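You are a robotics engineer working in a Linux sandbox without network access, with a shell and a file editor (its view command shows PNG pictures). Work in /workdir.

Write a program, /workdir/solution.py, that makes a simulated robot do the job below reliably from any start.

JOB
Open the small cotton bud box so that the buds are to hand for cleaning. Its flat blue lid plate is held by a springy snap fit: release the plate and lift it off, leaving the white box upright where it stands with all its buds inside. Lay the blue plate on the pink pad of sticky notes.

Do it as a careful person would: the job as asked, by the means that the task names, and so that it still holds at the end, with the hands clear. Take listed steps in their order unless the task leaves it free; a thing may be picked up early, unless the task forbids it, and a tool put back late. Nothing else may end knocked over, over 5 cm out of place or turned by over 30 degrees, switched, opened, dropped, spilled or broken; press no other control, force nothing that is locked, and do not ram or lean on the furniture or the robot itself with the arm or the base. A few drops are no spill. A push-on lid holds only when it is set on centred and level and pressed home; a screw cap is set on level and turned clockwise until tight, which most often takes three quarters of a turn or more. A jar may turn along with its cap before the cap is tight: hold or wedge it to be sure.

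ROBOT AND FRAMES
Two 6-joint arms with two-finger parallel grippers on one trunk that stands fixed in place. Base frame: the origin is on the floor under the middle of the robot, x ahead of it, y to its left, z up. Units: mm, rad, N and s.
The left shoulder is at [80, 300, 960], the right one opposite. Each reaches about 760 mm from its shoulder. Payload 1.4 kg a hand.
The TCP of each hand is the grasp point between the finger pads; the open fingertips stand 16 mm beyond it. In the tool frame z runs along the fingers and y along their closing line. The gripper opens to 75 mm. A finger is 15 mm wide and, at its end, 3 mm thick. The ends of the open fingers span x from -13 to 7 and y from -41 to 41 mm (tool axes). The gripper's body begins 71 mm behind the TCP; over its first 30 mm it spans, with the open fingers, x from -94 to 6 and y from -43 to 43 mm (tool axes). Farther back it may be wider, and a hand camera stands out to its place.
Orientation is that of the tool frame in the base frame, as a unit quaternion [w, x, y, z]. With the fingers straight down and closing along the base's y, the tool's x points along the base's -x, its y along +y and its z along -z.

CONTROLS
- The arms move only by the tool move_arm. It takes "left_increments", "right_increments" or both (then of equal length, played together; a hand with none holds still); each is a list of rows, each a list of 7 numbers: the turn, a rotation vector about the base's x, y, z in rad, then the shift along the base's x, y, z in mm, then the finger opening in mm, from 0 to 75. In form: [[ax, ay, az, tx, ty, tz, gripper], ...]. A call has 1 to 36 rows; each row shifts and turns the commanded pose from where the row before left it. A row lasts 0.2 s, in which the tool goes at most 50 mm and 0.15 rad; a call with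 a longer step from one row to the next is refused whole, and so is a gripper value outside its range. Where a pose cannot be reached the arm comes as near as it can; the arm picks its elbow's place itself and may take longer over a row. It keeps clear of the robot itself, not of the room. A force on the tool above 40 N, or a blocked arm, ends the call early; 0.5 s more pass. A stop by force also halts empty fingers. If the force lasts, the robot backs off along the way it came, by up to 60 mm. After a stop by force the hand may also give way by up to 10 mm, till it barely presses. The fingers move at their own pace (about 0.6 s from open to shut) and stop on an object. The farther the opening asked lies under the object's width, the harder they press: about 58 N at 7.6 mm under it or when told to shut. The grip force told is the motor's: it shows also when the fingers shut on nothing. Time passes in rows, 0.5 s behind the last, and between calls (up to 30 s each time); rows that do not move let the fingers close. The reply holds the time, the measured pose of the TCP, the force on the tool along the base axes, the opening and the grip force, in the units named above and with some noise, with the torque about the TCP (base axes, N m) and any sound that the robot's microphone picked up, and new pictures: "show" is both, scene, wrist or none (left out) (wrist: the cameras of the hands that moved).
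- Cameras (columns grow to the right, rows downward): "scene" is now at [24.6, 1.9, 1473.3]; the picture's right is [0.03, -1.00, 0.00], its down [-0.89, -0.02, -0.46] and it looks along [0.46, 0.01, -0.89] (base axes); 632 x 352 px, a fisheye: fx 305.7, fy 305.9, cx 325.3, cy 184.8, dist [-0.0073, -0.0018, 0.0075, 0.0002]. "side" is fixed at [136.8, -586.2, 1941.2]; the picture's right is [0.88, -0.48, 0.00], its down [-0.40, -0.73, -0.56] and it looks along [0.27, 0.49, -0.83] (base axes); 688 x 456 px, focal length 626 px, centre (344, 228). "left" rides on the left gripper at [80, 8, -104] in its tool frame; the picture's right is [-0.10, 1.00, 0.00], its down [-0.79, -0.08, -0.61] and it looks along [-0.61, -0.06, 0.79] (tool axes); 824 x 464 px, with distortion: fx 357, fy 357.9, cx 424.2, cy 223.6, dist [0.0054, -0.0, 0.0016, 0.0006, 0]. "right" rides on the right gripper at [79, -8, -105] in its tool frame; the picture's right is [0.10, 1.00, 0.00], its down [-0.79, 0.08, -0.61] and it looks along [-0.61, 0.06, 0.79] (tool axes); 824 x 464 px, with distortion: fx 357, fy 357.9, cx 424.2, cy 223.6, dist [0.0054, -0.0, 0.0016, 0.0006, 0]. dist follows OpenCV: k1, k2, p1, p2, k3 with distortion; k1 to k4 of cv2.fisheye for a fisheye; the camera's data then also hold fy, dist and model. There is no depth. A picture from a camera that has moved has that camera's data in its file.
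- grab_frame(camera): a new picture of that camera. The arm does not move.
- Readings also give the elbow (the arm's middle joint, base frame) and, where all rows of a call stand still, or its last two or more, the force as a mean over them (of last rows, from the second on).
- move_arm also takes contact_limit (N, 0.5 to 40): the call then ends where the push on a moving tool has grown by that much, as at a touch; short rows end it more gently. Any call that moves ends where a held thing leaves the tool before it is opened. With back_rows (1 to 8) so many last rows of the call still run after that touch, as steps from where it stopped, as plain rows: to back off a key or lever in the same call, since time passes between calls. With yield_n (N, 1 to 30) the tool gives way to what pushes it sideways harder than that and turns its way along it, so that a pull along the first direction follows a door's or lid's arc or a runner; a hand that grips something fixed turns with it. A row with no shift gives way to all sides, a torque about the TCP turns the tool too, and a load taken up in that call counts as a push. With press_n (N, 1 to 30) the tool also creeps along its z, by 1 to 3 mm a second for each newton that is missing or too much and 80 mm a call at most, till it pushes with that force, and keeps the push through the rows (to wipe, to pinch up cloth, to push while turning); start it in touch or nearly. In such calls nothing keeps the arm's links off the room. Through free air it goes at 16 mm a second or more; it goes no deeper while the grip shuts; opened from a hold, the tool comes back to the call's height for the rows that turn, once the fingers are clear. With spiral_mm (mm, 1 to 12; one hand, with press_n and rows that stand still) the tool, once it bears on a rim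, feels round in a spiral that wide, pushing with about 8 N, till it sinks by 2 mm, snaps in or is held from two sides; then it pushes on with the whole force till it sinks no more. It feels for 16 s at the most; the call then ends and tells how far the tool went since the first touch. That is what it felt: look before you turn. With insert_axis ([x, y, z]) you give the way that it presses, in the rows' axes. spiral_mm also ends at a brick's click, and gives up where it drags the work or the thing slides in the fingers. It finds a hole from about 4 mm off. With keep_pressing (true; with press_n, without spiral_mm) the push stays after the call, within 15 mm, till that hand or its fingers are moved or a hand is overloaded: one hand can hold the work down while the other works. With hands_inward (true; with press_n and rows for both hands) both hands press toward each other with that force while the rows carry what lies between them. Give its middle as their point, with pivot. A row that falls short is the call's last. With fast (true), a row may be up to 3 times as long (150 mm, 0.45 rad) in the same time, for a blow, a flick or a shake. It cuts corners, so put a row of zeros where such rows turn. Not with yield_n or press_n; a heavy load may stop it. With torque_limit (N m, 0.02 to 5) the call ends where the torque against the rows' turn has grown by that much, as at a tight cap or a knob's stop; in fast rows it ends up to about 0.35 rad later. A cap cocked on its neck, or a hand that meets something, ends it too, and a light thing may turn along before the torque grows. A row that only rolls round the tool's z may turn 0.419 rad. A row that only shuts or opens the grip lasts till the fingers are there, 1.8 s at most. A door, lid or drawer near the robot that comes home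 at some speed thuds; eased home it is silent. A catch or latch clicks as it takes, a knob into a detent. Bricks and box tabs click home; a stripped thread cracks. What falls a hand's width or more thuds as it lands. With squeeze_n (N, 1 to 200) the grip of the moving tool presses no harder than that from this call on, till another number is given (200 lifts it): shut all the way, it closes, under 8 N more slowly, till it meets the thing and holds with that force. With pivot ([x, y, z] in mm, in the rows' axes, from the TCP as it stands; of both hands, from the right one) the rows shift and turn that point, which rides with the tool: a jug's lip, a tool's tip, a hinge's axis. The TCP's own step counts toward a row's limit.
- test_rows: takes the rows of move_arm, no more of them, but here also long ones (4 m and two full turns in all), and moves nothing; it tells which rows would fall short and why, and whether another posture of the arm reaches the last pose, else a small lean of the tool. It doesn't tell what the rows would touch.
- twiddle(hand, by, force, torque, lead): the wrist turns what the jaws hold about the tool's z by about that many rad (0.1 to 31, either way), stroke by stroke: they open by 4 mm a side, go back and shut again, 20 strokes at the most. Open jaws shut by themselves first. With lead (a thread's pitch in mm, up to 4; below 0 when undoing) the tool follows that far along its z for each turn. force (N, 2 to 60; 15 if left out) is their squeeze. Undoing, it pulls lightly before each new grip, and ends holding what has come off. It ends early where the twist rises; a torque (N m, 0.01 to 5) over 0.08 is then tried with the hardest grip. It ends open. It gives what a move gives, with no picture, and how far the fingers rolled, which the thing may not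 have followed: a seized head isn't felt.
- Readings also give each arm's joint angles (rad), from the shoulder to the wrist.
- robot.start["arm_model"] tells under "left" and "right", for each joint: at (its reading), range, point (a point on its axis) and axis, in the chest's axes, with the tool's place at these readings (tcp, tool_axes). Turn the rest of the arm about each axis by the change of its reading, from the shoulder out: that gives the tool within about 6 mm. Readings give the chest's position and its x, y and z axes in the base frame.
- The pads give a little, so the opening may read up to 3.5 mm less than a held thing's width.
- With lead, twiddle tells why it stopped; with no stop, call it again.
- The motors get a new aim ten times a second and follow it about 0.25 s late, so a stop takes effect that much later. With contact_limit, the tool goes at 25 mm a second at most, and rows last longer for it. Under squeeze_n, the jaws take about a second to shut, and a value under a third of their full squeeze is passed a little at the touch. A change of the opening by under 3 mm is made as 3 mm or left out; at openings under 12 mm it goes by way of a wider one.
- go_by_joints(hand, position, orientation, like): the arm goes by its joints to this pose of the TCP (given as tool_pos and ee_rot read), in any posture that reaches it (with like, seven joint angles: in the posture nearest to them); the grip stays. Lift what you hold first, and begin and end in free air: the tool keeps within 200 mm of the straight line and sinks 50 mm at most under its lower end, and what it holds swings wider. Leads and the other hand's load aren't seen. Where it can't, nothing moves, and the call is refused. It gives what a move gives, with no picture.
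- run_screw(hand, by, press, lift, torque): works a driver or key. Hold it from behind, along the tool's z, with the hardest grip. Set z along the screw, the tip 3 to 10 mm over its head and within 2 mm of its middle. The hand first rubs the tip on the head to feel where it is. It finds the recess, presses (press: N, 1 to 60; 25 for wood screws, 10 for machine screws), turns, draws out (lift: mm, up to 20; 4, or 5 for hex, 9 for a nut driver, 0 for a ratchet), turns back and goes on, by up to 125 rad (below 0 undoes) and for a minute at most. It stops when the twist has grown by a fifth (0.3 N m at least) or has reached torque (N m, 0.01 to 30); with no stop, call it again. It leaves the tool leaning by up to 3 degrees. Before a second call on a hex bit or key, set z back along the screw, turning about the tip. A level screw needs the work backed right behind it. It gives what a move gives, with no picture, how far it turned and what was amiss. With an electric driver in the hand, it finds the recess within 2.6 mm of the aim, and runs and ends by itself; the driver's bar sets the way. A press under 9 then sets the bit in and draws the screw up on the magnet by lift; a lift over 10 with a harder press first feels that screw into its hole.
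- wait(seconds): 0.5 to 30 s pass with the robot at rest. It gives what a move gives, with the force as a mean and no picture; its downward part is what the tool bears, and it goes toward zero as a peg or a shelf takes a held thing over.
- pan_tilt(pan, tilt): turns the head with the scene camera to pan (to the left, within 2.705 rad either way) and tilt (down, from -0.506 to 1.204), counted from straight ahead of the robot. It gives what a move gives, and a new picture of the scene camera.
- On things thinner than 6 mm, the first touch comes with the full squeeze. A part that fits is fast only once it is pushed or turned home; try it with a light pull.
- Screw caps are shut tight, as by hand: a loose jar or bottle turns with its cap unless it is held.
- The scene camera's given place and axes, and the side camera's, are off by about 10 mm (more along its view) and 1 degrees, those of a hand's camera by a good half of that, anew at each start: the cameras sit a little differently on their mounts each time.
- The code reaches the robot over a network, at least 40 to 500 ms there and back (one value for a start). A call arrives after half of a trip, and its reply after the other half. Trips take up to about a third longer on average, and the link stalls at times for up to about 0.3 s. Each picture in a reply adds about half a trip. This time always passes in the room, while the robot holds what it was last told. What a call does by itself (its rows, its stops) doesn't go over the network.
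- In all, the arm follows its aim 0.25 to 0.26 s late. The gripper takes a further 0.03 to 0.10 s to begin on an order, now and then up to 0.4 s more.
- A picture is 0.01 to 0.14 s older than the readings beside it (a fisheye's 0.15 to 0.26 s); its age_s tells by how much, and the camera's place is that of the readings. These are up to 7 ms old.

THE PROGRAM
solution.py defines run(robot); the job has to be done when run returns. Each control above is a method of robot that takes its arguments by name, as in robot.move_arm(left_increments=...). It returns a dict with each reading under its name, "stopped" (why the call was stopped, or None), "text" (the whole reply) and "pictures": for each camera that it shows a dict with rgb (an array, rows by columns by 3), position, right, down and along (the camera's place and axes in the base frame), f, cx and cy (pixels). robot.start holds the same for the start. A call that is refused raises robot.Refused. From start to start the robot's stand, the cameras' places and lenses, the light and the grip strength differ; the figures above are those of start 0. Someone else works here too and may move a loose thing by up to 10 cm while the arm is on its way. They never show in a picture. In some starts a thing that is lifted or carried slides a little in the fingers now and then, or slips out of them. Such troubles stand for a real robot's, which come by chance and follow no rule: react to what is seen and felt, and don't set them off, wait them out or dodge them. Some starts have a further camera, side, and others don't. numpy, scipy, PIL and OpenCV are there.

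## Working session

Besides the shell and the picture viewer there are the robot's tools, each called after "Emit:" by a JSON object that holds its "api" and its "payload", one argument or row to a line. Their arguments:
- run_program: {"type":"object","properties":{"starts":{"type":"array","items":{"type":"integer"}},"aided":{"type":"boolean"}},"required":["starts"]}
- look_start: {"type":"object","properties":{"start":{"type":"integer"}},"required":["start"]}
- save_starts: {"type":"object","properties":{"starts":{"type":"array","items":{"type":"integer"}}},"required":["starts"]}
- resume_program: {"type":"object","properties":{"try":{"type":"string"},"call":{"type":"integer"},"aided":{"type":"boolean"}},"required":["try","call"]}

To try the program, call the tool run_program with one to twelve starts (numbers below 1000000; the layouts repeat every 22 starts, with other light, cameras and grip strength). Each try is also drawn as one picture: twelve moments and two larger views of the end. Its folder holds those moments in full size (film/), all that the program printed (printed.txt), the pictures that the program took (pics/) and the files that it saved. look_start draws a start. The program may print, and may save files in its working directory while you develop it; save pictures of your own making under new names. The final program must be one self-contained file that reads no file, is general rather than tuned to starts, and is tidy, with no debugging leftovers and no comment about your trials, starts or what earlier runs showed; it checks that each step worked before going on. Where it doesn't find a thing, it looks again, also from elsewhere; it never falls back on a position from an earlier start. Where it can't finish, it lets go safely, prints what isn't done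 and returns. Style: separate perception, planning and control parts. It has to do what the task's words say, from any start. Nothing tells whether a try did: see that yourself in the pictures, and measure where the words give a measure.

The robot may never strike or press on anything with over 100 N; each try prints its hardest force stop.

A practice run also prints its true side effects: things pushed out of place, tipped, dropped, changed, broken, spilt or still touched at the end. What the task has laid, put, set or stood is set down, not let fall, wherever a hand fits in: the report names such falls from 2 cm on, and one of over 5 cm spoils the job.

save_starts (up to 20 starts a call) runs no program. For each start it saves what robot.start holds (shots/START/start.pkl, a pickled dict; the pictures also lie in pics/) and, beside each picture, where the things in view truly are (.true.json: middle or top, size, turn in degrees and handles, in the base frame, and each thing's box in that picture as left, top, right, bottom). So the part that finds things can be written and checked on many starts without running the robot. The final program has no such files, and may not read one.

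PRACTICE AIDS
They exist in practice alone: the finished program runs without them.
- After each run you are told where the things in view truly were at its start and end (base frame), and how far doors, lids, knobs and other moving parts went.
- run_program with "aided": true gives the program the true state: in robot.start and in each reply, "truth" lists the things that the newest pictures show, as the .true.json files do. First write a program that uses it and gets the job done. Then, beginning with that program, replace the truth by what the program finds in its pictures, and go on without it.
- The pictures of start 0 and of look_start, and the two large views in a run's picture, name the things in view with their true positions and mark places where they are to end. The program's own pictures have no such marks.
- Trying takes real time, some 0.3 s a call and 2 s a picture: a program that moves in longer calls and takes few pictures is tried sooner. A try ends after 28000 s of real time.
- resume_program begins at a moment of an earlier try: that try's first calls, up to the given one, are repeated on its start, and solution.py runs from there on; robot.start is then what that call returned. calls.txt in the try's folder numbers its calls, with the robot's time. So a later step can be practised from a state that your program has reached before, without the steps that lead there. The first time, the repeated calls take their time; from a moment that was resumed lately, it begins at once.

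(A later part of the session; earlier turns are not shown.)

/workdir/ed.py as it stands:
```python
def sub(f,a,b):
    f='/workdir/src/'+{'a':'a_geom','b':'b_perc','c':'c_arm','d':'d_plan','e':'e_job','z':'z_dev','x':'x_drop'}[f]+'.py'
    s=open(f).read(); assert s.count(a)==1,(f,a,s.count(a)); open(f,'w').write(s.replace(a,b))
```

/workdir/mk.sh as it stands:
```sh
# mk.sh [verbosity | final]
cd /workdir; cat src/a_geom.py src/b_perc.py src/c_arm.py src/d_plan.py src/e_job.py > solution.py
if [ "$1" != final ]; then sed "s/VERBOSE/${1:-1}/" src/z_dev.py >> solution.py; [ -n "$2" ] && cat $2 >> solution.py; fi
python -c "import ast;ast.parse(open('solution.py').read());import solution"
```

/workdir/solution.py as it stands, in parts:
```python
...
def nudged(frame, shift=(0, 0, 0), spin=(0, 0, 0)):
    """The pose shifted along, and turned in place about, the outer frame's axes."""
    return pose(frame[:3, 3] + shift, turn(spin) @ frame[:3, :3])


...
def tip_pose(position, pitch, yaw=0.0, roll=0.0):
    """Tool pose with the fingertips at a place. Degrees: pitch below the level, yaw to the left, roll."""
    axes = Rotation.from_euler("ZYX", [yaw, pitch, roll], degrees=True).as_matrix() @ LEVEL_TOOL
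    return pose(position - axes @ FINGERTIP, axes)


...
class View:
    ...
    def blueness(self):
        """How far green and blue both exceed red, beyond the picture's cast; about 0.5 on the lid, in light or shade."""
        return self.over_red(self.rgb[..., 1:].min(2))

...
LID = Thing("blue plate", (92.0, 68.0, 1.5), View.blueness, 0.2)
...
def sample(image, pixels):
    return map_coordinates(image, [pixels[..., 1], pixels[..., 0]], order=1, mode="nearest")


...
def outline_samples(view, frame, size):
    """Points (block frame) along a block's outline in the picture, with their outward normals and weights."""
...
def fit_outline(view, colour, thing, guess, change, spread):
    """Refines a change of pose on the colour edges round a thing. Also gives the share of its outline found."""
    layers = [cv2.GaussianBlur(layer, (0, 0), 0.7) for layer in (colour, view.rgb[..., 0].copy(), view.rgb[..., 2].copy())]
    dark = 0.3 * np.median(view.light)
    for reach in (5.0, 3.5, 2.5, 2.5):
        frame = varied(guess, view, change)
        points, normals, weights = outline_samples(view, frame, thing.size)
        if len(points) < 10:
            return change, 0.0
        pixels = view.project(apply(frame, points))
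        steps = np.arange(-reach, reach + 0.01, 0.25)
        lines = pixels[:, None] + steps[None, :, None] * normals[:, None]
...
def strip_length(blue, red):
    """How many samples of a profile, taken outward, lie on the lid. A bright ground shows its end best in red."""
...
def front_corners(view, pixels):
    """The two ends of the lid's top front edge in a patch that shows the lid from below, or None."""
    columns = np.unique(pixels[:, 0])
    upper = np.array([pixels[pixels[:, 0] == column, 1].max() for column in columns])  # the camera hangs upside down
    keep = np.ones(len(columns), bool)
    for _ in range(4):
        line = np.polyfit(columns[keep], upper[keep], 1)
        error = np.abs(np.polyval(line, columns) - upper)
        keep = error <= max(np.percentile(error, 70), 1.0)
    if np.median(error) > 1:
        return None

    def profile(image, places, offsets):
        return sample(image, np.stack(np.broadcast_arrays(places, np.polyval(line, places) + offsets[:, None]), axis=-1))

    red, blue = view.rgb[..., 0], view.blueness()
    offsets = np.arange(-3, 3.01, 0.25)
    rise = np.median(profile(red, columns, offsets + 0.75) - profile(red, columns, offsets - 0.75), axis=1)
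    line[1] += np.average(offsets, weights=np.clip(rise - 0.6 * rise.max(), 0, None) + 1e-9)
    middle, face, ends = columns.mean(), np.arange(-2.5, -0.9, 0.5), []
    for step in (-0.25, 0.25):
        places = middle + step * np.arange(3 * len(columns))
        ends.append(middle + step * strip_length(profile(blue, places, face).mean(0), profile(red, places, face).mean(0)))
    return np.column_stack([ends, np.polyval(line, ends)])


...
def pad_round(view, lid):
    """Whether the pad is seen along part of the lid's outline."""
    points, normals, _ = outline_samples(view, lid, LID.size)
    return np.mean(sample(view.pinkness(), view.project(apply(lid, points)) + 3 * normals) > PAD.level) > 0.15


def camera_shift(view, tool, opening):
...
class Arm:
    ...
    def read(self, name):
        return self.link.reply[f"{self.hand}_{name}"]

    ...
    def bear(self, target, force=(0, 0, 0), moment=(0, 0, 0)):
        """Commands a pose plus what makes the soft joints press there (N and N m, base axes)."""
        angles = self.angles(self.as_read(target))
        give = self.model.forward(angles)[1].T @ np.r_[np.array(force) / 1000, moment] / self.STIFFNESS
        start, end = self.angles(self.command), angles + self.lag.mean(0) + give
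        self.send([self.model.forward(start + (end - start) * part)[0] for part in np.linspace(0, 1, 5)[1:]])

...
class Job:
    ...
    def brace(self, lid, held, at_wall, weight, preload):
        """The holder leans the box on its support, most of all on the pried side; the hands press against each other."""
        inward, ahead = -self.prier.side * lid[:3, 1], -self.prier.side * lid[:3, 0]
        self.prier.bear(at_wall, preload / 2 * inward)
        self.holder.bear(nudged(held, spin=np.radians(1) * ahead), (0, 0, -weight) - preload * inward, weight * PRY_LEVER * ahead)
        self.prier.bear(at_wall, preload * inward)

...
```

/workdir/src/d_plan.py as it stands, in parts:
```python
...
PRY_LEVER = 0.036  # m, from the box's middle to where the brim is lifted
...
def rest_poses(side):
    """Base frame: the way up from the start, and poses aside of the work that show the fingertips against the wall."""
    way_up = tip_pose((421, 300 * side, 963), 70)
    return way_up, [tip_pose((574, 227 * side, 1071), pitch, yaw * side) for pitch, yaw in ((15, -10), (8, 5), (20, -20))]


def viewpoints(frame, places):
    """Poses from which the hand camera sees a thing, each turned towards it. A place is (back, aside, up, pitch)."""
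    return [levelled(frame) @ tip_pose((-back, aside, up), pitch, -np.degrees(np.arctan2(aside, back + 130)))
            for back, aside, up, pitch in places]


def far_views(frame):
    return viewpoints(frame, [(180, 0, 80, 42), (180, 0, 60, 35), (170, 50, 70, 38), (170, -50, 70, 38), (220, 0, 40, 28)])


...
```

```bash
cd /workdir && mkdir -p old/src_049 && cp src/*.py old/src_049/ && python - <<'EOF'
from ed import sub
sub('b','"""How far green and blue both exceed red, beyond the picture\'s cast; about 0.5 on the lid, in light or shade."""',
        '"""How far green and blue both exceed red, beyond the picture\'s cast; about 0.5 on the lid, lit or not."""')
sub('b','''    layers = [cv2.GaussianBlur(layer, (0, 0), 0.7) for layer in (colour, view.rgb[..., 0].copy(), view.rgb[..., 2].copy())]
''','''    layers = [cv2.GaussianBlur(layer.copy(), (0, 0), 0.7) for layer in (colour, view.rgb[..., 0], view.rgb[..., 2])]
''')
sub('b','''        return sample(image, np.stack(np.broadcast_arrays(places, np.polyval(line, places) + offsets[:, None]), axis=-1))
''','''        rows = np.polyval(line, places) + offsets[:, None]
        return sample(image, np.stack(np.broadcast_arrays(places, rows), axis=-1))
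''')
sub('b','''        ends.append(middle + step * strip_length(profile(blue, places, face).mean(0), profile(red, places, face).mean(0)))
''','''        length = strip_length(profile(blue, places, face).mean(0), profile(red, places, face).mean(0))
        ends.append(middle + step * length)
''')
sub('b','''    points, normals, _ = outline_samples(view, lid, LID.size)
    return np.mean(''','''    points, normals, _ = outline_samples(view, lid, LID.size)
    if len(points) == 0:
        return False
    return np.mean(''')
sub('d','''    return way_up, [tip_pose((574, 227 * side, 1071), pitch, yaw * side) for pitch, yaw in ((15, -10), (8, 5), (20, -20))]
''','''    angles = [(15, -10), (8, 5), (20, -20)]
    return way_up, [tip_pose((574, 227 * side, 1071), pitch, yaw * side) for pitch, yaw in angles]
''')
sub('d','''    return viewpoints(frame, [(180, 0, 80, 42), (180, 0, 60, 35), (170, 50, 70, 38), (170, -50, 70, 38), (220, 0, 40, 28)])
''','''    places = [(180, 0, 80, 42), (180, 0, 60, 35), (170, 50, 70, 38), (170, -50, 70, 38), (220, 0, 40, 28)]
    return viewpoints(frame, places)
''')
sub('e','''        """The holder leans the box on its support, most of all on the pried side; the hands press against each other."""
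''','''        """The holder leans the box on its support, most on the pried side; the hands press against each other."""
''')
sub('e','''        self.holder.bear(nudged(held, spin=np.radians(1) * ahead), (0, 0, -weight) - preload * inward, weight * PRY_LEVER * ahead)
''','''        force, moment = (0, 0, -weight) - preload * inward, weight * PRY_LEVER * ahead
        self.holder.bear(nudged(held, spin=np.radians(1) * ahead), force, moment)
''')
s=open('src/d_plan.py').read()
open('src/d_plan.py','w').write(s.rstrip('\n')+'\n\n\n')
EOF
sh mk.sh final; awk 'length>120{print FILENAME": "FNR": "length}' solution.py; wc -l solution.py; grep -n -B4 -e '^# ---' solution.py; python -m pyflakes solution.py 2>&1 | head; md5sum solution.py
```

```text
1044 solution.py
16-class Setback(Exception):
17-    """A step did not work."""
18-
19-
20:# ---------------------------------------------------------------- geometry
--
80-    return np.array([(a * length / 2, b * width / 2, z) for z in (0, -height)
81-                     for a, b in ((-1, -1), (1, -1), (1, 1), (-1, 1))])
82-
83-
84:# -------------------------------------------------------------- perception
--
387-    shift = FINGERTIP - (depths[0] * rays[0] + depths[1] * rays[1]) / 2 - within(tool, view.eye)
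388-    return shift if np.linalg.norm(shift) < 30 else None
389-
390-
391:# ----------------------------------------------------------------- control
--
570-        self.send([self.command] * rows, squeeze_n=squeeze)
571-        return self.read("grip_width")
572-
573-
574:# ---------------------------------------------------------------- planning
--
690-    angles = np.radians(np.linspace(1.25 * tilt + 4, 0, int(tilt / 10) + 2))
691-    return np.column_stack([x - 2 + reach * (1 - np.cos(angles)), 0 * angles, reach * np.sin(angles) - 1])
692-
693-
694:# --------------------------------------------------------------------- job
python3.13: No module named pyflakes
72cf2651d51e52a23045a20d98c75a8a  solution.py
```

Emit:
{"api": "run_program", "payload": {
  "starts": [34,35,36,37,38,39,40,41,42,43,44,45]
}}

```text
start 34: the program ran to its end; ended at 163 s after 90 calls; force stops 0; side effects: none; picture: runs/050_start34/film.png
truly, at the start (base frame, mm): cotton bud box middle [730.0, 20.0, 921.0], turned 0.0 degrees; black USB plug middle [593.0, 193.0, 804.0], turned -59.0 degrees; black USB lead middle [618.0, 361.0, 802.0]; inspection lamp switch middle [580.0, 540.0, 822.0], turned to 0.0 degrees (shut 0.0, open 14.0); white USB lead middle [574.0, 555.0, 809.0]; second white USB plug middle [694.0, 439.0, 804.0], turned -23.0 degrees; sticky notes middle [580.0, 20.0, 805.0], turned 0.0 degrees; inspection lamp middle [650.0, 573.0, 955.0], turned 20.0 degrees; dark grey laptop lid middle [715.0, 229.0, 627.0], turned to 92.0 degrees (shut 0.0, open 135.0); dark grey laptop middle [614.0, 230.0, 521.0], turned -90.0 degrees; toner tub lid middle [730.0, 20.0, 907.0], turned 0.0 degrees; cotton bud box lid middle [730.0, 20.0, 932.0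], turned 0.0 degrees; beige toner tub middle [730.0, 20.0, 853.0], turned 0.0 degrees; second black USB plug middle [836.0, 284.0, 804.0], turned -42.0 degrees; black laptop lid middle [618.0, 192.0, 510.0], turned to -0.0 degrees (shut 0.0, open 135.0)
truly, at the end (base frame, mm): cotton bud box middle [730.0, 24.0, 921.0], turned 0.0 degrees; black USB plug middle [593.0, 193.0, 804.0], turned -59.0 degrees; black USB lead middle [618.0, 361.0, 802.0]; toner tub lid middle [729.0, 20.0, 907.0], turned 0.0 degrees; cotton bud box lid middle [583.0, 20.0, 812.0], turned 0.0 degrees; sticky notes middle [582.0, 20.0, 805.0], turned -2.0 degrees; beige toner tub middle [729.0, 20.0, 853.0], turned 0.0 degrees; second white USB plug middle [694.0, 439.0, 804.0], turned -23.0 degrees; inspection lamp middle [650.0, 573.0, 955.0], turned 20.0 degrees; second black USB plug middle [836.0, 284.0, 804.0], turned -42.0 degrees; white USB lead middle [574.0, 555.0, 809.0]; pen pot middle [910.0, 200.0, 849.0], turned 0.0 degrees
truly, parts that move: inspection lamp switch turns from 0 (shut) to 14 (open) degrees: 0 at the start, 0 to 0 on the way, 0 at the end; dark grey laptop lid turns from 0 (shut) to 135 (open) degrees: 92 at the start, 92 to 92 on the way, 92 at the end; black laptop lid turns from 0 (shut) to 135 (open) degrees: -0 at the start, -0 to -0 on the way, -0 at the end
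Done: the box is open and its plate lies on the pad.

start 35: the program ran to its end; ended at 114 s after 84 calls; force stops 0; side effects: none; picture: runs/050_start35/film.png
truly, at the start (base frame, mm): cotton bud box middle [680.0, 20.0, 921.0], turned 0.0 degrees; black USB plug middle [543.0, 193.0, 804.0], turned -59.0 degrees; black USB lead middle [568.0, 361.0, 802.0]; inspection lamp switch middle [530.0, 540.0, 822.0], turned to 0.0 degrees (shut 0.0, open 14.0); second white USB plug middle [644.0, 439.0, 804.0], turned -23.0 degrees; white USB lead middle [524.0, 555.0, 809.0]; sticky notes middle [530.0, 20.0, 805.0], turned 0.0 degrees; inspection lamp middle [600.0, 573.0, 955.0], turned 20.0 degrees; second black USB plug middle [786.0, 284.0, 804.0], turned -42.0 degrees; toner tub lid middle [680.0, 20.0, 907.0], turned 0.0 degrees; beige toner tub middle [680.0, 20.0, 853.0], turned 0.0 degrees; cotton bud box lid middle [680.0, 20.0, 932.0], turned 0.0 degrees; dark grey laptop middle [564.0, 230.0, 521.0], turned -90.0 degrees; black laptop lid middle [568.0, 192.0, 510.0], turned to -0.0 degrees (shut 0.0, open 135.0); black laptop middle [568.0, 192.0, 497.0], turned -91.0 degrees; white USB plug middle [556.0, 713.0, 804.0], turned 66.0 degrees
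truly, at the end (base frame, mm): cotton bud box middle [681.0, 22.0, 921.0], turned 0.0 degrees; black USB plug middle [543.0, 193.0, 804.0], turned -59.0 degrees; toner tub lid middle [680.0, 20.0, 907.0], turned 0.0 degrees; black USB lead middle [568.0, 361.0, 802.0]; cotton bud box lid middle [533.0, 20.0, 812.0], turned 0.0 degrees; beige toner tub middle [680.0, 20.0, 853.0], turned 0.0 degrees; sticky notes middle [534.0, 21.0, 805.0], turned -3.0 degrees; second white USB plug middle [644.0, 439.0, 804.0], turned -23.0 degrees; second black USB plug middle [786.0, 284.0, 804.0], turned -42.0 degrees; inspection lamp middle [600.0, 573.0, 955.0], turned 20.0 degrees; pen pot middle [860.0, 200.0, 849.0], turned 0.0 degrees; white USB lead middle [524.0, 555.0, 809.0]
truly, parts that move: inspection lamp switch turns from 0 (shut) to 14 (open) degrees: 0 at the start, 0 to 0 on the way, 0 at the end; black laptop lid turns from 0 (shut) to 135 (open) degrees: -0 at the start, -0 to -0 on the way, -0 at the end
Done: the box is open and its plate lies on the pad.

start 36: the program ran to its end; ended at 122 s after 89 calls; force stops 0; side effects: none; picture: runs/050_start36/film.png
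truly, at the start (base frame, mm): cotton bud box middle [730.0, 20.0, 921.0], turned 0.0 degrees; black USB plug middle [593.0, 193.0, 804.0], turned -59.0 degrees; black USB lead middle [618.0, 361.0, 802.0]; inspection lamp switch middle [580.0, 540.0, 822.0], turned to 0.0 degrees (shut 0.0, open 14.0); white USB lead middle [574.0, 555.0, 809.0]; second white USB plug middle [694.0, 439.0, 804.0], turned -23.0 degrees; sticky notes middle [580.0, 20.0, 805.0], turned 0.0 degrees; inspection lamp middle [650.0, 573.0, 955.0], turned 20.0 degrees; dark grey laptop middle [614.0, 230.0, 521.0], turned -90.0 degrees; toner tub lid middle [730.0, 20.0, 907.0], turned 0.0 degrees; cotton bud box lid middle [730.0, 20.0, 932.0], turned 0.0 degrees; beige toner tub middle [730.0, 20.0, 853.0], turned 0.0 degrees; second black USB plug middle [836.0, 284.0, 804.0], turned -42.0 degrees; black laptop lid middle [618.0, 192.0, 510.0], turned to -0.0 degrees (shut 0.0, open 135.0)
truly, at the end (base frame, mm): cotton bud box middle [730.0, 25.0, 921.0], turned 0.0 degrees; black USB plug middle [593.0, 193.0, 804.0], turned -59.0 degrees; cotton bud middle [731.0, 47.0, 916.0], turned 2.0 degrees; black USB lead middle [618.0, 361.0, 802.0]; toner tub lid middle [730.0, 20.0, 907.0], turned 0.0 degrees; cotton bud box lid middle [584.0, 16.0, 812.0], turned 0.0 degrees; sticky notes middle [580.0, 20.0, 805.0], turned 0.0 degrees; beige toner tub middle [730.0, 20.0, 853.0], turned 0.0 degrees; second white USB plug middle [694.0, 439.0, 804.0], turned -23.0 degrees; second black USB plug middle [836.0, 284.0, 804.0], turned -42.0 degrees; inspection lamp middle [650.0, 573.0, 955.0], turned 20.0 degrees; pen pot middle [910.0, 200.0, 849.0], turned 0.0 degrees; white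 USB lead middle [574.0, 555.0, 809.0]
truly, parts that move: inspection lamp switch turns from 0 (shut) to 14 (open) degrees: 0 at the start, 0 to 0 on the way, 0 at the end; black laptop lid turns from 0 (shut) to 135 (open) degrees: -0 at the start, -0 to -0 on the way, -0 at the end; dark grey laptop lid turns from 0 (shut) to 135 (open) degrees: 92 at the start, 92 to 92 on the way, 92 at the end
Done: the box is open and its plate lies on the pad.

start 37: the program ran to its end; ended at 140 s after 87 calls; force stops 0; side effects: none; picture: runs/050_start37/film.png
truly, at the start (base frame, mm): cotton bud box middle [680.0, 20.0, 921.0], turned 0.0 degrees; black USB plug middle [543.0, 193.0, 804.0], turned -59.0 degrees; black USB lead middle [568.0, 361.0, 802.0]; inspection lamp switch middle [530.0, 540.0, 822.0], turned to 0.0 degrees (shut 0.0, open 14.0); second white USB plug middle [644.0, 439.0, 804.0], turned -23.0 degrees; white USB lead middle [524.0, 555.0, 809.0]; sticky notes middle [530.0, 20.0, 805.0], turned 0.0 degrees; inspection lamp middle [600.0, 573.0, 955.0], turned 20.0 degrees; second black USB plug middle [786.0, 284.0, 804.0], turned -42.0 degrees; toner tub lid middle [680.0, 20.0, 907.0], turned 0.0 degrees; cotton bud box lid middle [680.0, 20.0, 932.0], turned 0.0 degrees; beige toner tub middle [680.0, 20.0, 853.0], turned 0.0 degrees; dark grey laptop middle [564.0, 230.0, 521.0], turned -90.0 degrees; black laptop lid middle [568.0, 192.0, 510.0], turned to -0.0 degrees (shut 0.0, open 135.0); black laptop middle [568.0, 192.0, 497.0], turned -91.0 degrees
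truly, at the end (base frame, mm): cotton bud box middle [680.0, 22.0, 921.0], turned 2.0 degrees; black USB plug middle [543.0, 193.0, 804.0], turned -59.0 degrees; toner tub lid middle [680.0, 21.0, 907.0], turned 0.0 degrees; black USB lead middle [568.0, 361.0, 802.0]; cotton bud box lid middle [532.0, 21.0, 812.0], turned 1.0 degrees; beige toner tub middle [680.0, 21.0, 853.0], turned 0.0 degrees; sticky notes middle [533.0, 20.0, 805.0], turned -2.0 degrees; second white USB plug middle [644.0, 439.0, 804.0], turned -23.0 degrees; second black USB plug middle [786.0, 284.0, 804.0], turned -42.0 degrees; inspection lamp middle [600.0, 573.0, 955.0], turned 20.0 degrees; pen pot middle [860.0, 200.0, 849.0], turned 0.0 degrees; white USB lead middle [524.0, 555.0, 809.0]
truly, parts that move: inspection lamp switch turns from 0 (shut) to 14 (open) degrees: 0 at the start, 0 to 0 on the way, 0 at the end; black laptop lid turns from 0 (shut) to 135 (open) degrees: -0 at the start, -0 to -0 on the way, -0 at the end
Done: the box is open and its plate lies on the pad.

start 38: the program ran to its end; ended at 142 s after 92 calls; force stops 0; side effects: none; picture: runs/050_start38/film.png
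truly, at the start (base frame, mm): cotton bud box middle [680.0, 20.0, 921.0], turned 0.0 degrees; black USB plug middle [543.0, 193.0, 804.0], turned -59.0 degrees; black USB lead middle [568.0, 361.0, 802.0]; inspection lamp switch middle [530.0, 540.0, 822.0], turned to 0.0 degrees (shut 0.0, open 14.0); white USB lead middle [524.0, 555.0, 809.0]; second white USB plug middle [644.0, 439.0, 804.0], turned -23.0 degrees; sticky notes middle [530.0, 20.0, 805.0], turned 0.0 degrees; inspection lamp middle [600.0, 573.0, 955.0], turned 20.0 degrees; second black USB plug middle [786.0, 284.0, 804.0], turned -42.0 degrees; toner tub lid middle [680.0, 20.0, 907.0], turned 0.0 degrees; beige toner tub middle [680.0, 20.0, 853.0], turned 0.0 degrees; cotton bud box lid middle [680.0, 20.0, 932.0], turned 0.0 degrees; dark grey laptop middle [564.0, 230.0, 521.0], turned -90.0 degrees; black laptop lid middle [568.0, 192.0, 510.0], turned to -0.0 degrees (shut 0.0, open 135.0); black laptop middle [568.0, 192.0, 497.0], turned -91.0 degrees
truly, at the end (base frame, mm): cotton bud box middle [680.0, 22.0, 921.0], turned 1.0 degrees; black USB plug middle [543.0, 193.0, 804.0], turned -59.0 degrees; toner tub lid middle [680.0, 20.0, 907.0], turned 0.0 degrees; black USB lead middle [568.0, 361.0, 802.0]; cotton bud box lid middle [532.0, 22.0, 812.0], turned 1.0 degrees; beige toner tub middle [680.0, 20.0, 853.0], turned 0.0 degrees; sticky notes middle [534.0, 21.0, 805.0], turned -3.0 degrees; second white USB plug middle [644.0, 439.0, 804.0], turned -23.0 degrees; second black USB plug middle [786.0, 284.0, 804.0], turned -42.0 degrees; inspection lamp middle [600.0, 573.0, 955.0], turned 20.0 degrees; pen pot middle [860.0, 200.0, 849.0], turned 0.0 degrees;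 white USB lead middle [524.0, 555.0, 809.0]
truly, parts that move: inspection lamp switch turns from 0 (shut) to 14 (open) degrees: 0 at the start, 0 to 0 on the way, 0 at the end; black laptop lid turns from 0 (shut) to 135 (open) degrees: -0 at the start, -0 to -0 on the way, -0 at the end
Done: the box is open and its plate lies on the pad.

start 39: the program ran to its end; ended at 146 s after 84 calls; force stops 0; side effects: none; picture: runs/050_start39/film.png
truly, at the start (base frame, mm): cotton bud box middle [680.0, 20.0, 921.0], turned 0.0 degrees; black USB plug middle [543.0, 193.0, 804.0], turned -59.0 degrees; black USB lead middle [568.0, 361.0, 802.0]; inspection lamp switch middle [530.0, 540.0, 822.0], turned to 0.0 degrees (shut 0.0, open 14.0); second white USB plug middle [644.0, 439.0, 804.0], turned -23.0 degrees; white USB lead middle [524.0, 555.0, 809.0]; sticky notes middle [530.0, 20.0, 805.0], turned 0.0 degrees; inspection lamp middle [600.0, 573.0, 955.0], turned 20.0 degrees; second black USB plug middle [786.0, 284.0, 804.0], turned -42.0 degrees; toner tub lid middle [680.0, 20.0, 907.0], turned 0.0 degrees; beige toner tub middle [680.0, 20.0, 853.0], turned 0.0 degrees; cotton bud box lid middle [680.0, 20.0, 932.0], turned 0.0 degrees; dark grey laptop middle [564.0, 230.0, 521.0], turned -90.0 degrees; black laptop lid middle [568.0, 192.0, 510.0], turned to -0.0 degrees (shut 0.0, open 135.0); black laptop middle [568.0, 192.0, 497.0], turned -91.0 degrees
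truly, at the end (base frame, mm): cotton bud box middle [681.0, 21.0, 921.0], turned 0.0 degrees; black USB plug middle [543.0, 193.0, 804.0], turned -59.0 degrees; toner tub lid middle [680.0, 20.0, 907.0], turned 0.0 degrees; black USB lead middle [568.0, 361.0, 802.0]; beige toner tub middle [680.0, 20.0, 853.0], turned 0.0 degrees; cotton bud box lid middle [533.0, 18.0, 812.0], turned -1.0 degrees; sticky notes middle [530.0, 20.0, 805.0], turned 0.0 degrees; second white USB plug middle [644.0, 439.0, 804.0], turned -23.0 degrees; second black USB plug middle [786.0, 284.0, 804.0], turned -42.0 degrees; pen pot middle [860.0, 200.0, 849.0], turned 0.0 degrees; inspection lamp middle [600.0, 573.0, 955.0], turned 20.0 degrees; white USB lead middle [524.0, 555.0, 809.0]
truly, parts that move: inspection lamp switch turns from 0 (shut) to 14 (open) degrees: 0 at the start, 0 to 0 on the way, 0 at the end; black laptop lid turns from 0 (shut) to 135 (open) degrees: -0 at the start, -0 to -0 on the way, -0 at the end
Done: the box is open and its plate lies on the pad.

start 40: the program ran to its end; ended at 134 s after 93 calls; force stops 0; side effects: none; picture: runs/050_start40/film.png
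truly, at the start (base frame, mm): cotton bud box middle [680.0, 20.0, 921.0], turned 0.0 degrees; black USB plug middle [543.0, 193.0, 804.0], turned -59.0 degrees; black USB lead middle [568.0, 361.0, 802.0]; inspection lamp switch middle [530.0, 540.0, 822.0], turned to 0.0 degrees (shut 0.0, open 14.0); second white USB plug middle [644.0, 439.0, 804.0], turned -23.0 degrees; white USB lead middle [524.0, 555.0, 809.0]; sticky notes middle [530.0, 20.0, 805.0], turned 0.0 degrees; inspection lamp middle [600.0, 573.0, 955.0], turned 20.0 degrees; second black USB plug middle [786.0, 284.0, 804.0], turned -42.0 degrees; toner tub lid middle [680.0, 20.0, 907.0], turned 0.0 degrees; cotton bud box lid middle [680.0, 20.0, 932.0], turned 0.0 degrees; beige toner tub middle [680.0, 20.0, 853.0], turned 0.0 degrees; dark grey laptop middle [564.0, 230.0, 521.0], turned -90.0 degrees; black laptop lid middle [568.0, 192.0, 510.0], turned to -0.0 degrees (shut 0.0, open 135.0); black laptop middle [568.0, 192.0, 497.0], turned -91.0 degrees
truly, at the end (base frame, mm): cotton bud box middle [682.0, 24.0, 921.0], turned 1.0 degrees; black USB plug middle [543.0, 193.0, 804.0], turned -59.0 degrees; toner tub lid middle [680.0, 21.0, 907.0], turned 0.0 degrees; black USB lead middle [568.0, 361.0, 802.0]; cotton bud box lid middle [533.0, 23.0, 812.0], turned 1.0 degrees; beige toner tub middle [680.0, 21.0, 853.0], turned 0.0 degrees; sticky notes middle [533.0, 19.0, 805.0], turned 0.0 degrees; second white USB plug middle [644.0, 439.0, 804.0], turned -23.0 degrees; second black USB plug middle [786.0, 284.0, 804.0], turned -42.0 degrees; pen pot middle [860.0, 200.0, 849.0], turned 0.0 degrees; inspection lamp middle [600.0, 573.0, 955.0], turned 20.0 degrees; white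 USB lead middle [524.0, 555.0, 809.0]
truly, parts that move: inspection lamp switch turns from 0 (shut) to 14 (open) degrees: 0 at the start, 0 to 0 on the way, 0 at the end; black laptop lid turns from 0 (shut) to 135 (open) degrees: -0 at the start, -0 to -0 on the way, -0 at the end
Done: the box is open and its plate lies on the pad.

start 41: the program ran to its end; ended at 156 s after 84 calls; force stops 0; side effects: none; picture: runs/050_start41/film.png
truly, at the start (base frame, mm): cotton bud box middle [680.0, 20.0, 921.0], turned 0.0 degrees; black USB plug middle [543.0, 193.0, 804.0], turned -59.0 degrees; black USB lead middle [568.0, 361.0, 802.0]; inspection lamp switch middle [530.0, 540.0, 822.0], turned to 0.0 degrees (shut 0.0, open 14.0); second white USB plug middle [644.0, 439.0, 804.0], turned -23.0 degrees; white USB lead middle [524.0, 555.0, 809.0]; sticky notes middle [530.0, 20.0, 805.0], turned 0.0 degrees; inspection lamp middle [600.0, 573.0, 955.0], turned 20.0 degrees; second black USB plug middle [786.0, 284.0, 804.0], turned -42.0 degrees; toner tub lid middle [680.0, 20.0, 907.0], turned 0.0 degrees; beige toner tub middle [680.0, 20.0, 853.0], turned 0.0 degrees; cotton bud box lid middle [680.0, 20.0, 932.0], turned 0.0 degrees; dark grey laptop middle [564.0, 230.0, 521.0], turned -90.0 degrees; black laptop lid middle [568.0, 192.0, 510.0], turned to -0.0 degrees (shut 0.0, open 135.0); black laptop middle [568.0, 192.0, 497.0], turned -91.0 degrees
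truly, at the end (base frame, mm): cotton bud box middle [680.0, 22.0, 921.0], turned 1.0 degrees; black USB plug middle [543.0, 193.0, 804.0], turned -59.0 degrees; toner tub lid middle [680.0, 19.0, 907.0], turned 0.0 degrees; black USB lead middle [568.0, 361.0, 802.0]; cotton bud box lid middle [538.0, 16.0, 812.0], turned -1.0 degrees; beige toner tub middle [680.0, 19.0, 853.0], turned 0.0 degrees; sticky notes middle [530.0, 20.0, 805.0], turned 0.0 degrees; second white USB plug middle [644.0, 439.0, 804.0], turned -23.0 degrees; second black USB plug middle [786.0, 284.0, 804.0], turned -42.0 degrees; inspection lamp middle [600.0, 573.0, 955.0], turned 20.0 degrees; pen pot middle [860.0, 200.0, 849.0], turned 0.0 degrees; inspection lamp switch middle [530.0, 540.0, 822.0], turned to 0.0 degrees (shut 0.0, open 14.0); white USB lead middle [524.0, 555.0, 809.0]
truly, parts that move: inspection lamp switch turns from 0 (shut) to 14 (open) degrees: 0 at the start, 0 to 0 on the way, 0 at the end; black laptop lid turns from 0 (shut) to 135 (open) degrees: -0 at the start, -0 to -0 on the way, -0 at the end
Done: the box is open and its plate lies on the pad.

start 42: the program ran to its end; ended at 202 s after 115 calls; force stops 0; side effects: none; picture: runs/050_start42/film.png
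truly, at the start (base frame, mm): cotton bud box middle [680.0, 20.0, 921.0], turned 0.0 degrees; black USB plug middle [543.0, 193.0, 804.0], turned -59.0 degrees; black USB lead middle [568.0, 361.0, 802.0]; inspection lamp switch middle [530.0, 540.0, 822.0], turned to 0.0 degrees (shut 0.0, open 14.0); second white USB plug middle [644.0, 439.0, 804.0], turned -23.0 degrees; white USB lead middle [524.0, 555.0, 809.0]; sticky notes middle [530.0, 20.0, 805.0], turned 0.0 degrees; inspection lamp middle [600.0, 573.0, 955.0], turned 20.0 degrees; second black USB plug middle [786.0, 284.0, 804.0], turned -42.0 degrees; toner tub lid middle [680.0, 20.0, 907.0], turned 0.0 degrees; cotton bud box lid middle [680.0, 20.0, 932.0], turned 0.0 degrees; beige toner tub middle [680.0, 20.0, 853.0], turned 0.0 degrees; dark grey laptop middle [564.0, 230.0, 521.0], turned -90.0 degrees; black laptop lid middle [568.0, 192.0, 510.0], turned to -0.0 degrees (shut 0.0, open 135.0); black laptop middle [568.0, 192.0, 497.0], turned -91.0 degrees
truly, at the end (base frame, mm): cotton bud box middle [699.0, 23.0, 921.0], turned 5.0 degrees; black USB plug middle [543.0, 193.0, 804.0], turned -59.0 degrees; toner tub lid middle [698.0, 20.0, 907.0], turned 5.0 degrees; black USB lead middle [568.0, 361.0, 802.0]; cotton bud box lid middle [535.0, 22.0, 812.0], turned -1.0 degrees; sticky notes middle [532.0, 20.0, 805.0], turned -2.0 degrees; beige toner tub middle [698.0, 20.0, 853.0], turned 5.0 degrees; second white USB plug middle [644.0, 439.0, 804.0], turned -23.0 degrees; second black USB plug middle [786.0, 284.0, 804.0], turned -42.0 degrees; inspection lamp middle [600.0, 573.0, 955.0], turned 20.0 degrees; pen pot middle [860.0, 200.0, 849.0], turned 0.0 degrees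; white USB lead middle [524.0, 555.0, 809.0]
truly, parts that move: inspection lamp switch turns from 0 (shut) to 14 (open) degrees: 0 at the start, 0 to 0 on the way, 0 at the end; black laptop lid turns from 0 (shut) to 135 (open) degrees: -0 at the start, -0 to -0 on the way, -0 at the end; dark grey laptop lid turns from 0 (shut) to 135 (open) degrees: 92 at the start, 92 to 92 on the way, 92 at the end
Setback: the plate is not where it was.
Done: the box is open and its plate lies on the pad.

start 43: the program ran to its end; ended at 123 s after 84 calls; force stops 0; side effects: none; picture: runs/050_start43/film.png
truly, at the start (base frame, mm): cotton bud box middle [680.0, 20.0, 921.0], turned 0.0 degrees; black USB plug middle [543.0, 193.0, 804.0], turned -59.0 degrees; black USB lead middle [568.0, 361.0, 802.0]; inspection lamp switch middle [530.0, 540.0, 822.0], turned to 0.0 degrees (shut 0.0, open 14.0); second white USB plug middle [644.0, 439.0, 804.0], turned -23.0 degrees; white USB lead middle [524.0, 555.0, 809.0]; sticky notes middle [530.0, 20.0, 805.0], turned 0.0 degrees; inspection lamp middle [600.0, 573.0, 955.0], turned 20.0 degrees; second black USB plug middle [786.0, 284.0, 804.0], turned -42.0 degrees; toner tub lid middle [680.0, 20.0, 907.0], turned 0.0 degrees; cotton bud box lid middle [680.0, 20.0, 932.0], turned 0.0 degrees; beige toner tub middle [680.0, 20.0, 853.0], turned 0.0 degrees; dark grey laptop middle [564.0, 230.0, 521.0], turned -90.0 degrees; black laptop lid middle [568.0, 192.0, 510.0], turned to -0.0 degrees (shut 0.0, open 135.0); black laptop middle [568.0, 192.0, 497.0], turned -91.0 degrees; white USB plug middle [556.0, 713.0, 804.0], turned 66.0 degrees
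truly, at the end (base frame, mm): cotton bud box middle [682.0, 20.0, 921.0], turned -1.0 degrees; black USB plug middle [543.0, 193.0, 804.0], turned -59.0 degrees; toner tub lid middle [680.0, 20.0, 907.0], turned 0.0 degrees; black USB lead middle [568.0, 361.0, 802.0]; cotton bud box lid middle [538.0, 18.0, 812.0], turned -1.0 degrees; beige toner tub middle [680.0, 20.0, 853.0], turned 0.0 degrees; sticky notes middle [530.0, 20.0, 805.0], turned 0.0 degrees; second white USB plug middle [644.0, 439.0, 804.0], turned -23.0 degrees; second black USB plug middle [786.0, 284.0, 804.0], turned -42.0 degrees; inspection lamp middle [600.0, 573.0, 955.0], turned 20.0 degrees; pen pot middle [860.0, 200.0, 849.0], turned 0.0 degrees; white USB lead middle [524.0, 555.0, 809.0]
truly, parts that move: inspection lamp switch turns from 0 (shut) to 14 (open) degrees: 0 at the start, 0 to 0 on the way, 0 at the end; black laptop lid turns from 0 (shut) to 135 (open) degrees: -0 at the start, -0 to -0 on the way, -0 at the end
Done: the box is open and its plate lies on the pad.

start 44: the program ran to its end; ended at 115 s after 83 calls; force stops 0; side effects: none; picture: runs/050_start44/film.png
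truly, at the start (base frame, mm): cotton bud box middle [680.0, 70.0, 921.0], turned 0.0 degrees; black USB plug middle [543.0, 243.0, 804.0], turned -59.0 degrees; black USB lead middle [568.0, 411.0, 802.0]; sticky notes middle [530.0, 70.0, 805.0], turned 0.0 degrees; second white USB plug middle [644.0, 489.0, 804.0], turned -23.0 degrees; white USB lead middle [524.0, 605.0, 809.0]; toner tub lid middle [680.0, 70.0, 907.0], turned 0.0 degrees; beige toner tub middle [680.0, 70.0, 853.0], turned 0.0 degrees; cotton bud box lid middle [680.0, 70.0, 932.0], turned 0.0 degrees; inspection lamp middle [600.0, 623.0, 955.0], turned 20.0 degrees; second black USB plug middle [786.0, 334.0, 804.0], turned -42.0 degrees; dark grey laptop middle [564.0, 280.0, 521.0], turned -90.0 degrees; black laptop lid middle [568.0, 242.0, 510.0], turned to -0.0 degrees (shut 0.0, open 135.0); black laptop middle [568.0, 242.0, 497.0], turned -91.0 degrees
truly, at the end (base frame, mm): cotton bud box middle [682.0, 74.0, 921.0], turned 1.0 degrees; toner tub lid middle [680.0, 69.0, 907.0], turned 0.0 degrees; black USB plug middle [543.0, 243.0, 804.0], turned -59.0 degrees; beige toner tub middle [680.0, 69.0, 853.0], turned 0.0 degrees; cotton bud box lid middle [533.0, 72.0, 812.0], turned 0.0 degrees; sticky notes middle [532.0, 70.0, 805.0], turned -1.0 degrees; black USB lead middle [568.0, 411.0, 802.0]; second black USB plug middle [786.0, 334.0, 804.0], turned -42.0 degrees; pen pot middle [860.0, 250.0, 849.0], turned 0.0 degrees; second white USB plug middle [644.0, 489.0, 804.0], turned -23.0 degrees; inspection lamp middle [600.0, 623.0, 955.0], turned 20.0 degrees
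truly, parts that move: black laptop lid turns from 0 (shut) to 135 (open) degrees: -0 at the start, -0 to -0 on the way, -0 at the end
Done: the box is open and its plate lies on the pad.

start 45: the program ran to its end; ended at 118 s after 87 calls; force stops 0; side effects: none; picture: runs/050_start45/film.png
truly, at the start (base frame, mm): cotton bud box middle [730.0, 20.0, 921.0], turned 0.0 degrees; black USB plug middle [593.0, 193.0, 804.0], turned -59.0 degrees; black USB lead middle [618.0, 361.0, 802.0]; inspection lamp switch middle [580.0, 540.0, 822.0], turned to 0.0 degrees (shut 0.0, open 14.0); white USB lead middle [574.0, 555.0, 809.0]; second white USB plug middle [694.0, 439.0, 804.0], turned -23.0 degrees; sticky notes middle [580.0, 20.0, 805.0], turned 0.0 degrees; inspection lamp middle [650.0, 573.0, 955.0], turned 20.0 degrees; dark grey laptop lid middle [715.0, 229.0, 627.0], turned to 92.0 degrees (shut 0.0, open 135.0); dark grey laptop middle [614.0, 230.0, 521.0], turned -90.0 degrees; toner tub lid middle [730.0, 20.0, 907.0], turned 0.0 degrees; cotton bud box lid middle [730.0, 20.0, 932.0], turned 0.0 degrees; beige toner tub middle [730.0, 20.0, 853.0], turned 0.0 degrees; second black USB plug middle [836.0, 284.0, 804.0], turned -42.0 degrees
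truly, at the end (base frame, mm): cotton bud box middle [731.0, 24.0, 921.0], turned 1.0 degrees; black USB plug middle [593.0, 193.0, 804.0], turned -59.0 degrees; black USB lead middle [618.0, 361.0, 802.0]; toner tub lid middle [730.0, 20.0, 907.0], turned 0.0 degrees; cotton bud box lid middle [585.0, 24.0, 812.0], turned 0.0 degrees; sticky notes middle [580.0, 20.0, 805.0], turned 0.0 degrees; beige toner tub middle [730.0, 20.0, 853.0], turned 0.0 degrees; second white USB plug middle [694.0, 439.0, 804.0], turned -23.0 degrees; inspection lamp middle [650.0, 573.0, 955.0], turned 20.0 degrees; second black USB plug middle [836.0, 284.0, 804.0], turned -42.0 degrees; inspection lamp switch middle [580.0, 540.0, 822.0], turned to 0.0 degrees (shut 0.0, open 14.0); white USB lead middle [574.0, 555.0, 809.0]; pen pot middle [910.0, 200.0, 849.0], turned 0.0 degrees
truly, parts that move: inspection lamp switch turns from 0 (shut) to 14 (open) degrees: 0 at the start, 0 to 0 on the way, 0 at the end; dark grey laptop lid turns from 0 (shut) to 135 (open) degrees: 92 at the start, 92 to 92 on the way, 92 at the end; black laptop lid turns from 0 (shut) to 135 (open) degrees: -0 at the start, -0 to -0 on the way, -0 at the end
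Done: the box is open and its plate lies on the pad.
```

View /workdir/runs/050_start42/film.png

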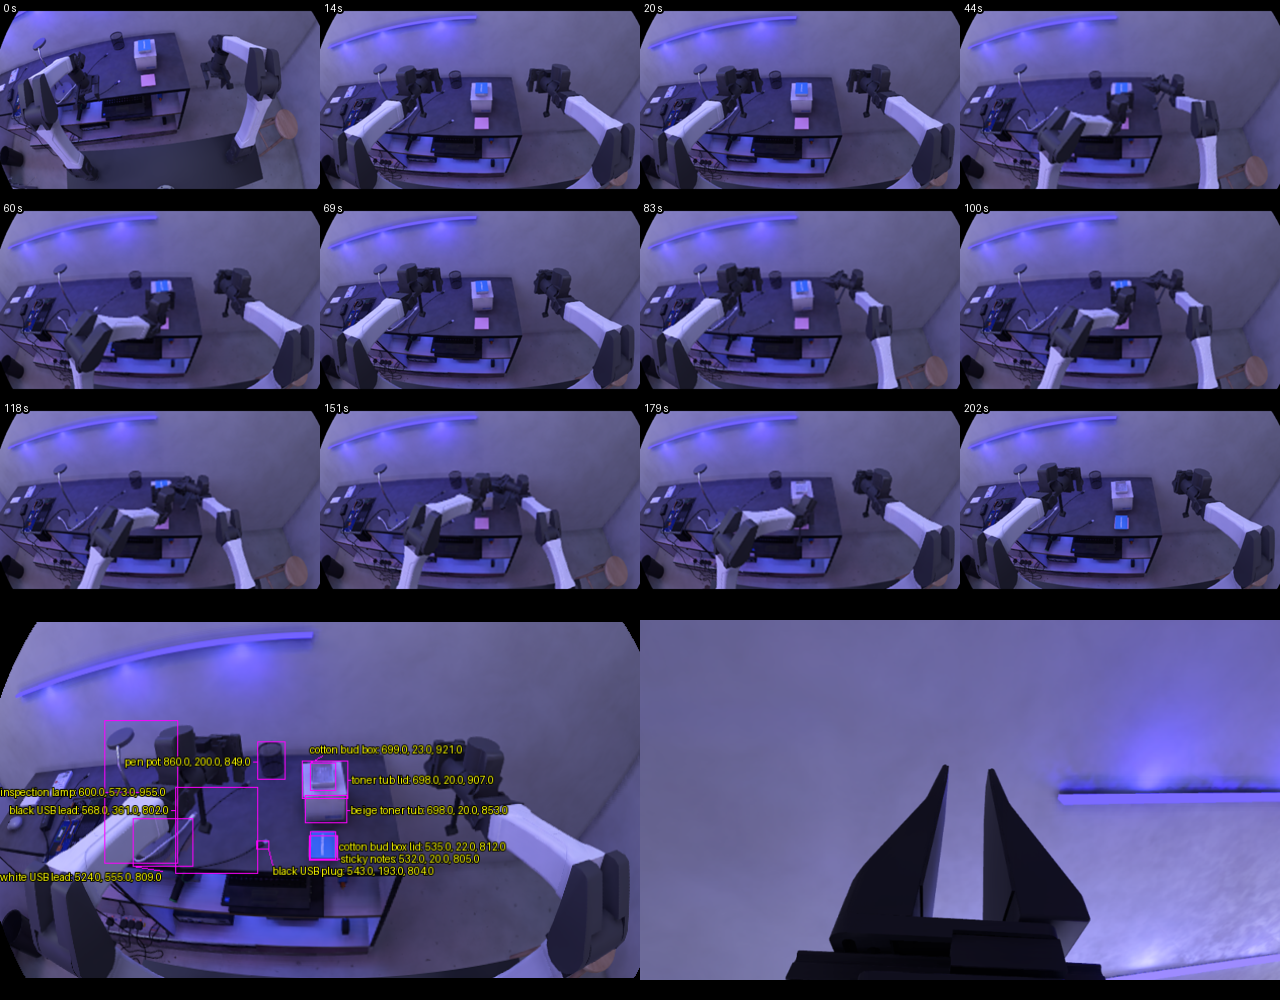

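View /workdir/runs/050_start36/film.png

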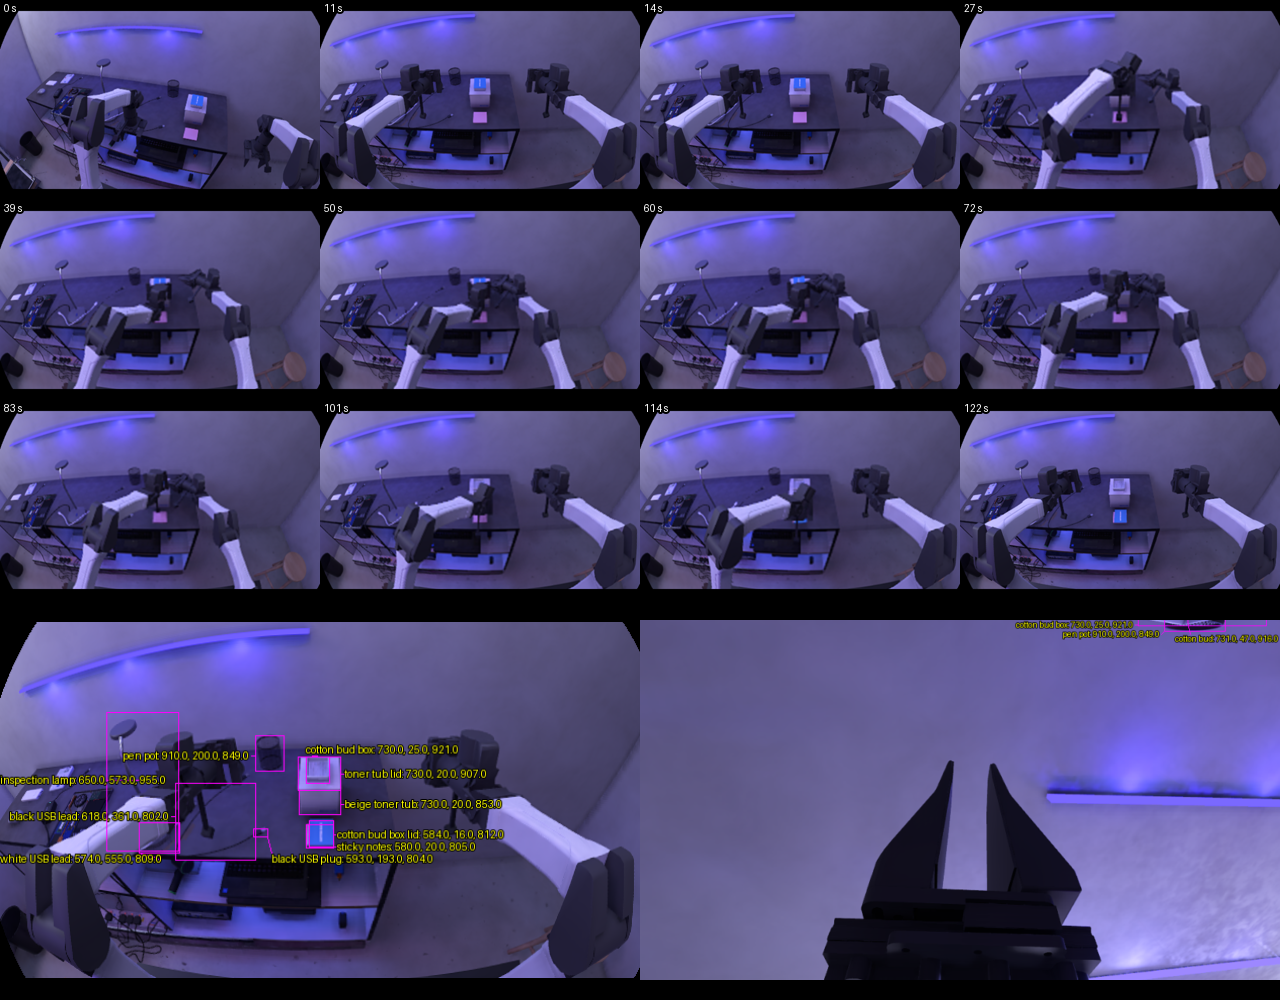

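```bash
cd /workdir && ls runs/050_start42 runs/050_start42/pics runs/050_start42/film && cut -c1-200 runs/050_start42/calls.txt | sed -n 1,120p
```

```text
runs/050_start42:
calls.txt
film
film.png
pics
printed.txt
solution.py

runs/050_start42/film:
00_0s.png
01_14s.png
02_20s.png
03_44s.png
04_60s.png
05_69s.png
06_83s.png
07_100s.png
08_118s.png
09_151s.png
10_179s.png
11_202s.png

runs/050_start42/pics:
000_left.json
000_left.png
000_right.json
000_right.png
000_scene.json
000_scene.png
000_side.json
000_side.png
003_left.json
003_left.png
008_right.json
008_right.png
010_scene.json
010_scene.png
012_scene.json
012_scene.png
013_scene.json
013_scene.png
015_scene.json
015_scene.png
020_right.json
020_right.png
022_right.json
022_right.png
026_left.json
026_left.png
029_left.json
029_left.png
031_left.json
031_left.png
035_left.json
035_left.png
046_scene.json
046_scene.png
048_scene.json
048_scene.png
049_scene.json
049_scene.png
051_scene.json
051_scene.png
056_right.json
056_right.png
058_right.json
058_right.png
062_left.json
062_left.png
065_left.json
065_left.png
067_left.json
067_left.png
071_left.json
071_left.png
074_left.json
074_left.png
097_left.json
097_left.png
101_left.json
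101_left.png
105_left.json
105_left.png
110_left.json
110_left.png
120_left.json
120_left.png
122_left.json
122_left.png
124_left.json
124_left.png
135_left.json
135_left.png
136_left.json
136_left.png
1 1.8 s move_arm
2 4.9 s move_arm
3 5.3 s grab_frame
4 7.5 s move_arm
5 10.7 s move_arm
6 11.1 s grab_frame
7 12.5 s move_arm
8 14.1 s pan_tilt
9 15.7 s wait
10 16.2 s grab_frame
11 17.8 s pan_tilt
12 19.5 s wait
13 19.9 s grab_frame
14 21.3 s move_arm
15 23.0 s move_arm
16 27.0 s move_arm
17 27.4 s grab_frame
18 29.4 s move_arm
19 29.9 s grab_frame
20 32.3 s move_arm
21 35.2 s move_arm
22 35.6 s grab_frame
23 37.9 s move_arm
24 38.3 s grab_frame
25 41.5 s move_arm
26 41.9 s grab_frame
27 44.0 s move_arm
28 46.5 s move_arm
29 46.9 s grab_frame
30 49.5 s move_arm
31 51.1 s move_arm
32 55.2 s move_arm
33 56.4 s move_arm
34 58.7 s move_arm
35 60.5 s move_arm
36 63.6 s move_arm
37 65.0 s pan_tilt
38 66.7 s wait
39 67.1 s grab_frame
40 68.8 s pan_tilt
41 70.4 s wait
42 70.8 s grab_frame
43 72.2 s move_arm
44 73.4 s move_arm
45 77.3 s move_arm
46 77.7 s grab_frame
47 80.0 s move_arm
48 80.4 s grab_frame
49 82.8 s move_arm
50 86.0 s move_arm
51 86.4 s grab_frame
52 88.6 s move_arm
53 89.1 s grab_frame
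54 92.3 s move_arm
55 92.7 s grab_frame
56 94.5 s move_arm
57 97.0 s move_arm
58 97.5 s grab_frame
59 99.7 s move_arm
60 100.1 s grab_frame
61 102.7 s move_arm
62 104.4 s move_arm
63 106.2 s move_arm
64 108.7 s move_arm
65 110.7 s move_arm
66 112.4 s move_arm
67 114.1 s move_arm
68 115.9 s move_arm
69 117.2 s move_arm
70 118.4 s move_arm
71 119.5 s move_arm
72 120.8 s move_arm
73 122.6 s move_arm
74 124.3 s move_arm
75 126.1 s move_arm
76 127.2 s move_arm
77 129.6 s move_arm
78 131.7 s move_arm
79 132.1 s grab_frame
80 134.7 s move_arm
81 137.5 s move_arm
82 137.9 s grab_frame
83 140.1 s move_arm
84 142.9 s move_arm
85 143.3 s grab_frame
86 146.3 s move_arm
87 148.6 s move_arm
88 151.0 s move_arm
89 151.4 s grab_frame
90 152.8 s move_arm
91 155.6 s move_arm
92 157.9 s move_arm
93 159.7 s move_arm
94 163.8 s move_arm
95 166.8 s move_arm
96 169.3 s move_arm
97 169.7 s grab_frame
98 171.6 s move_arm
99 172.0 s grab_frame
100 174.6 s move_arm
101 175.1 s grab_frame
102 177.6 s move_arm
103 178.8 s move_arm
104 180.8 s move_arm
105 183.2 s move_arm
106 185.5 s move_arm
107 186.9 s move_arm
108 189.4 s move_arm
109 191.2 s move_arm
110 191.6 s grab_frame
111 192.3 s grab_frame
112 193.7 s move_arm
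113 196.1 s move_arm
114 197.8 s move_arm
115 201.3 s move_arm
```

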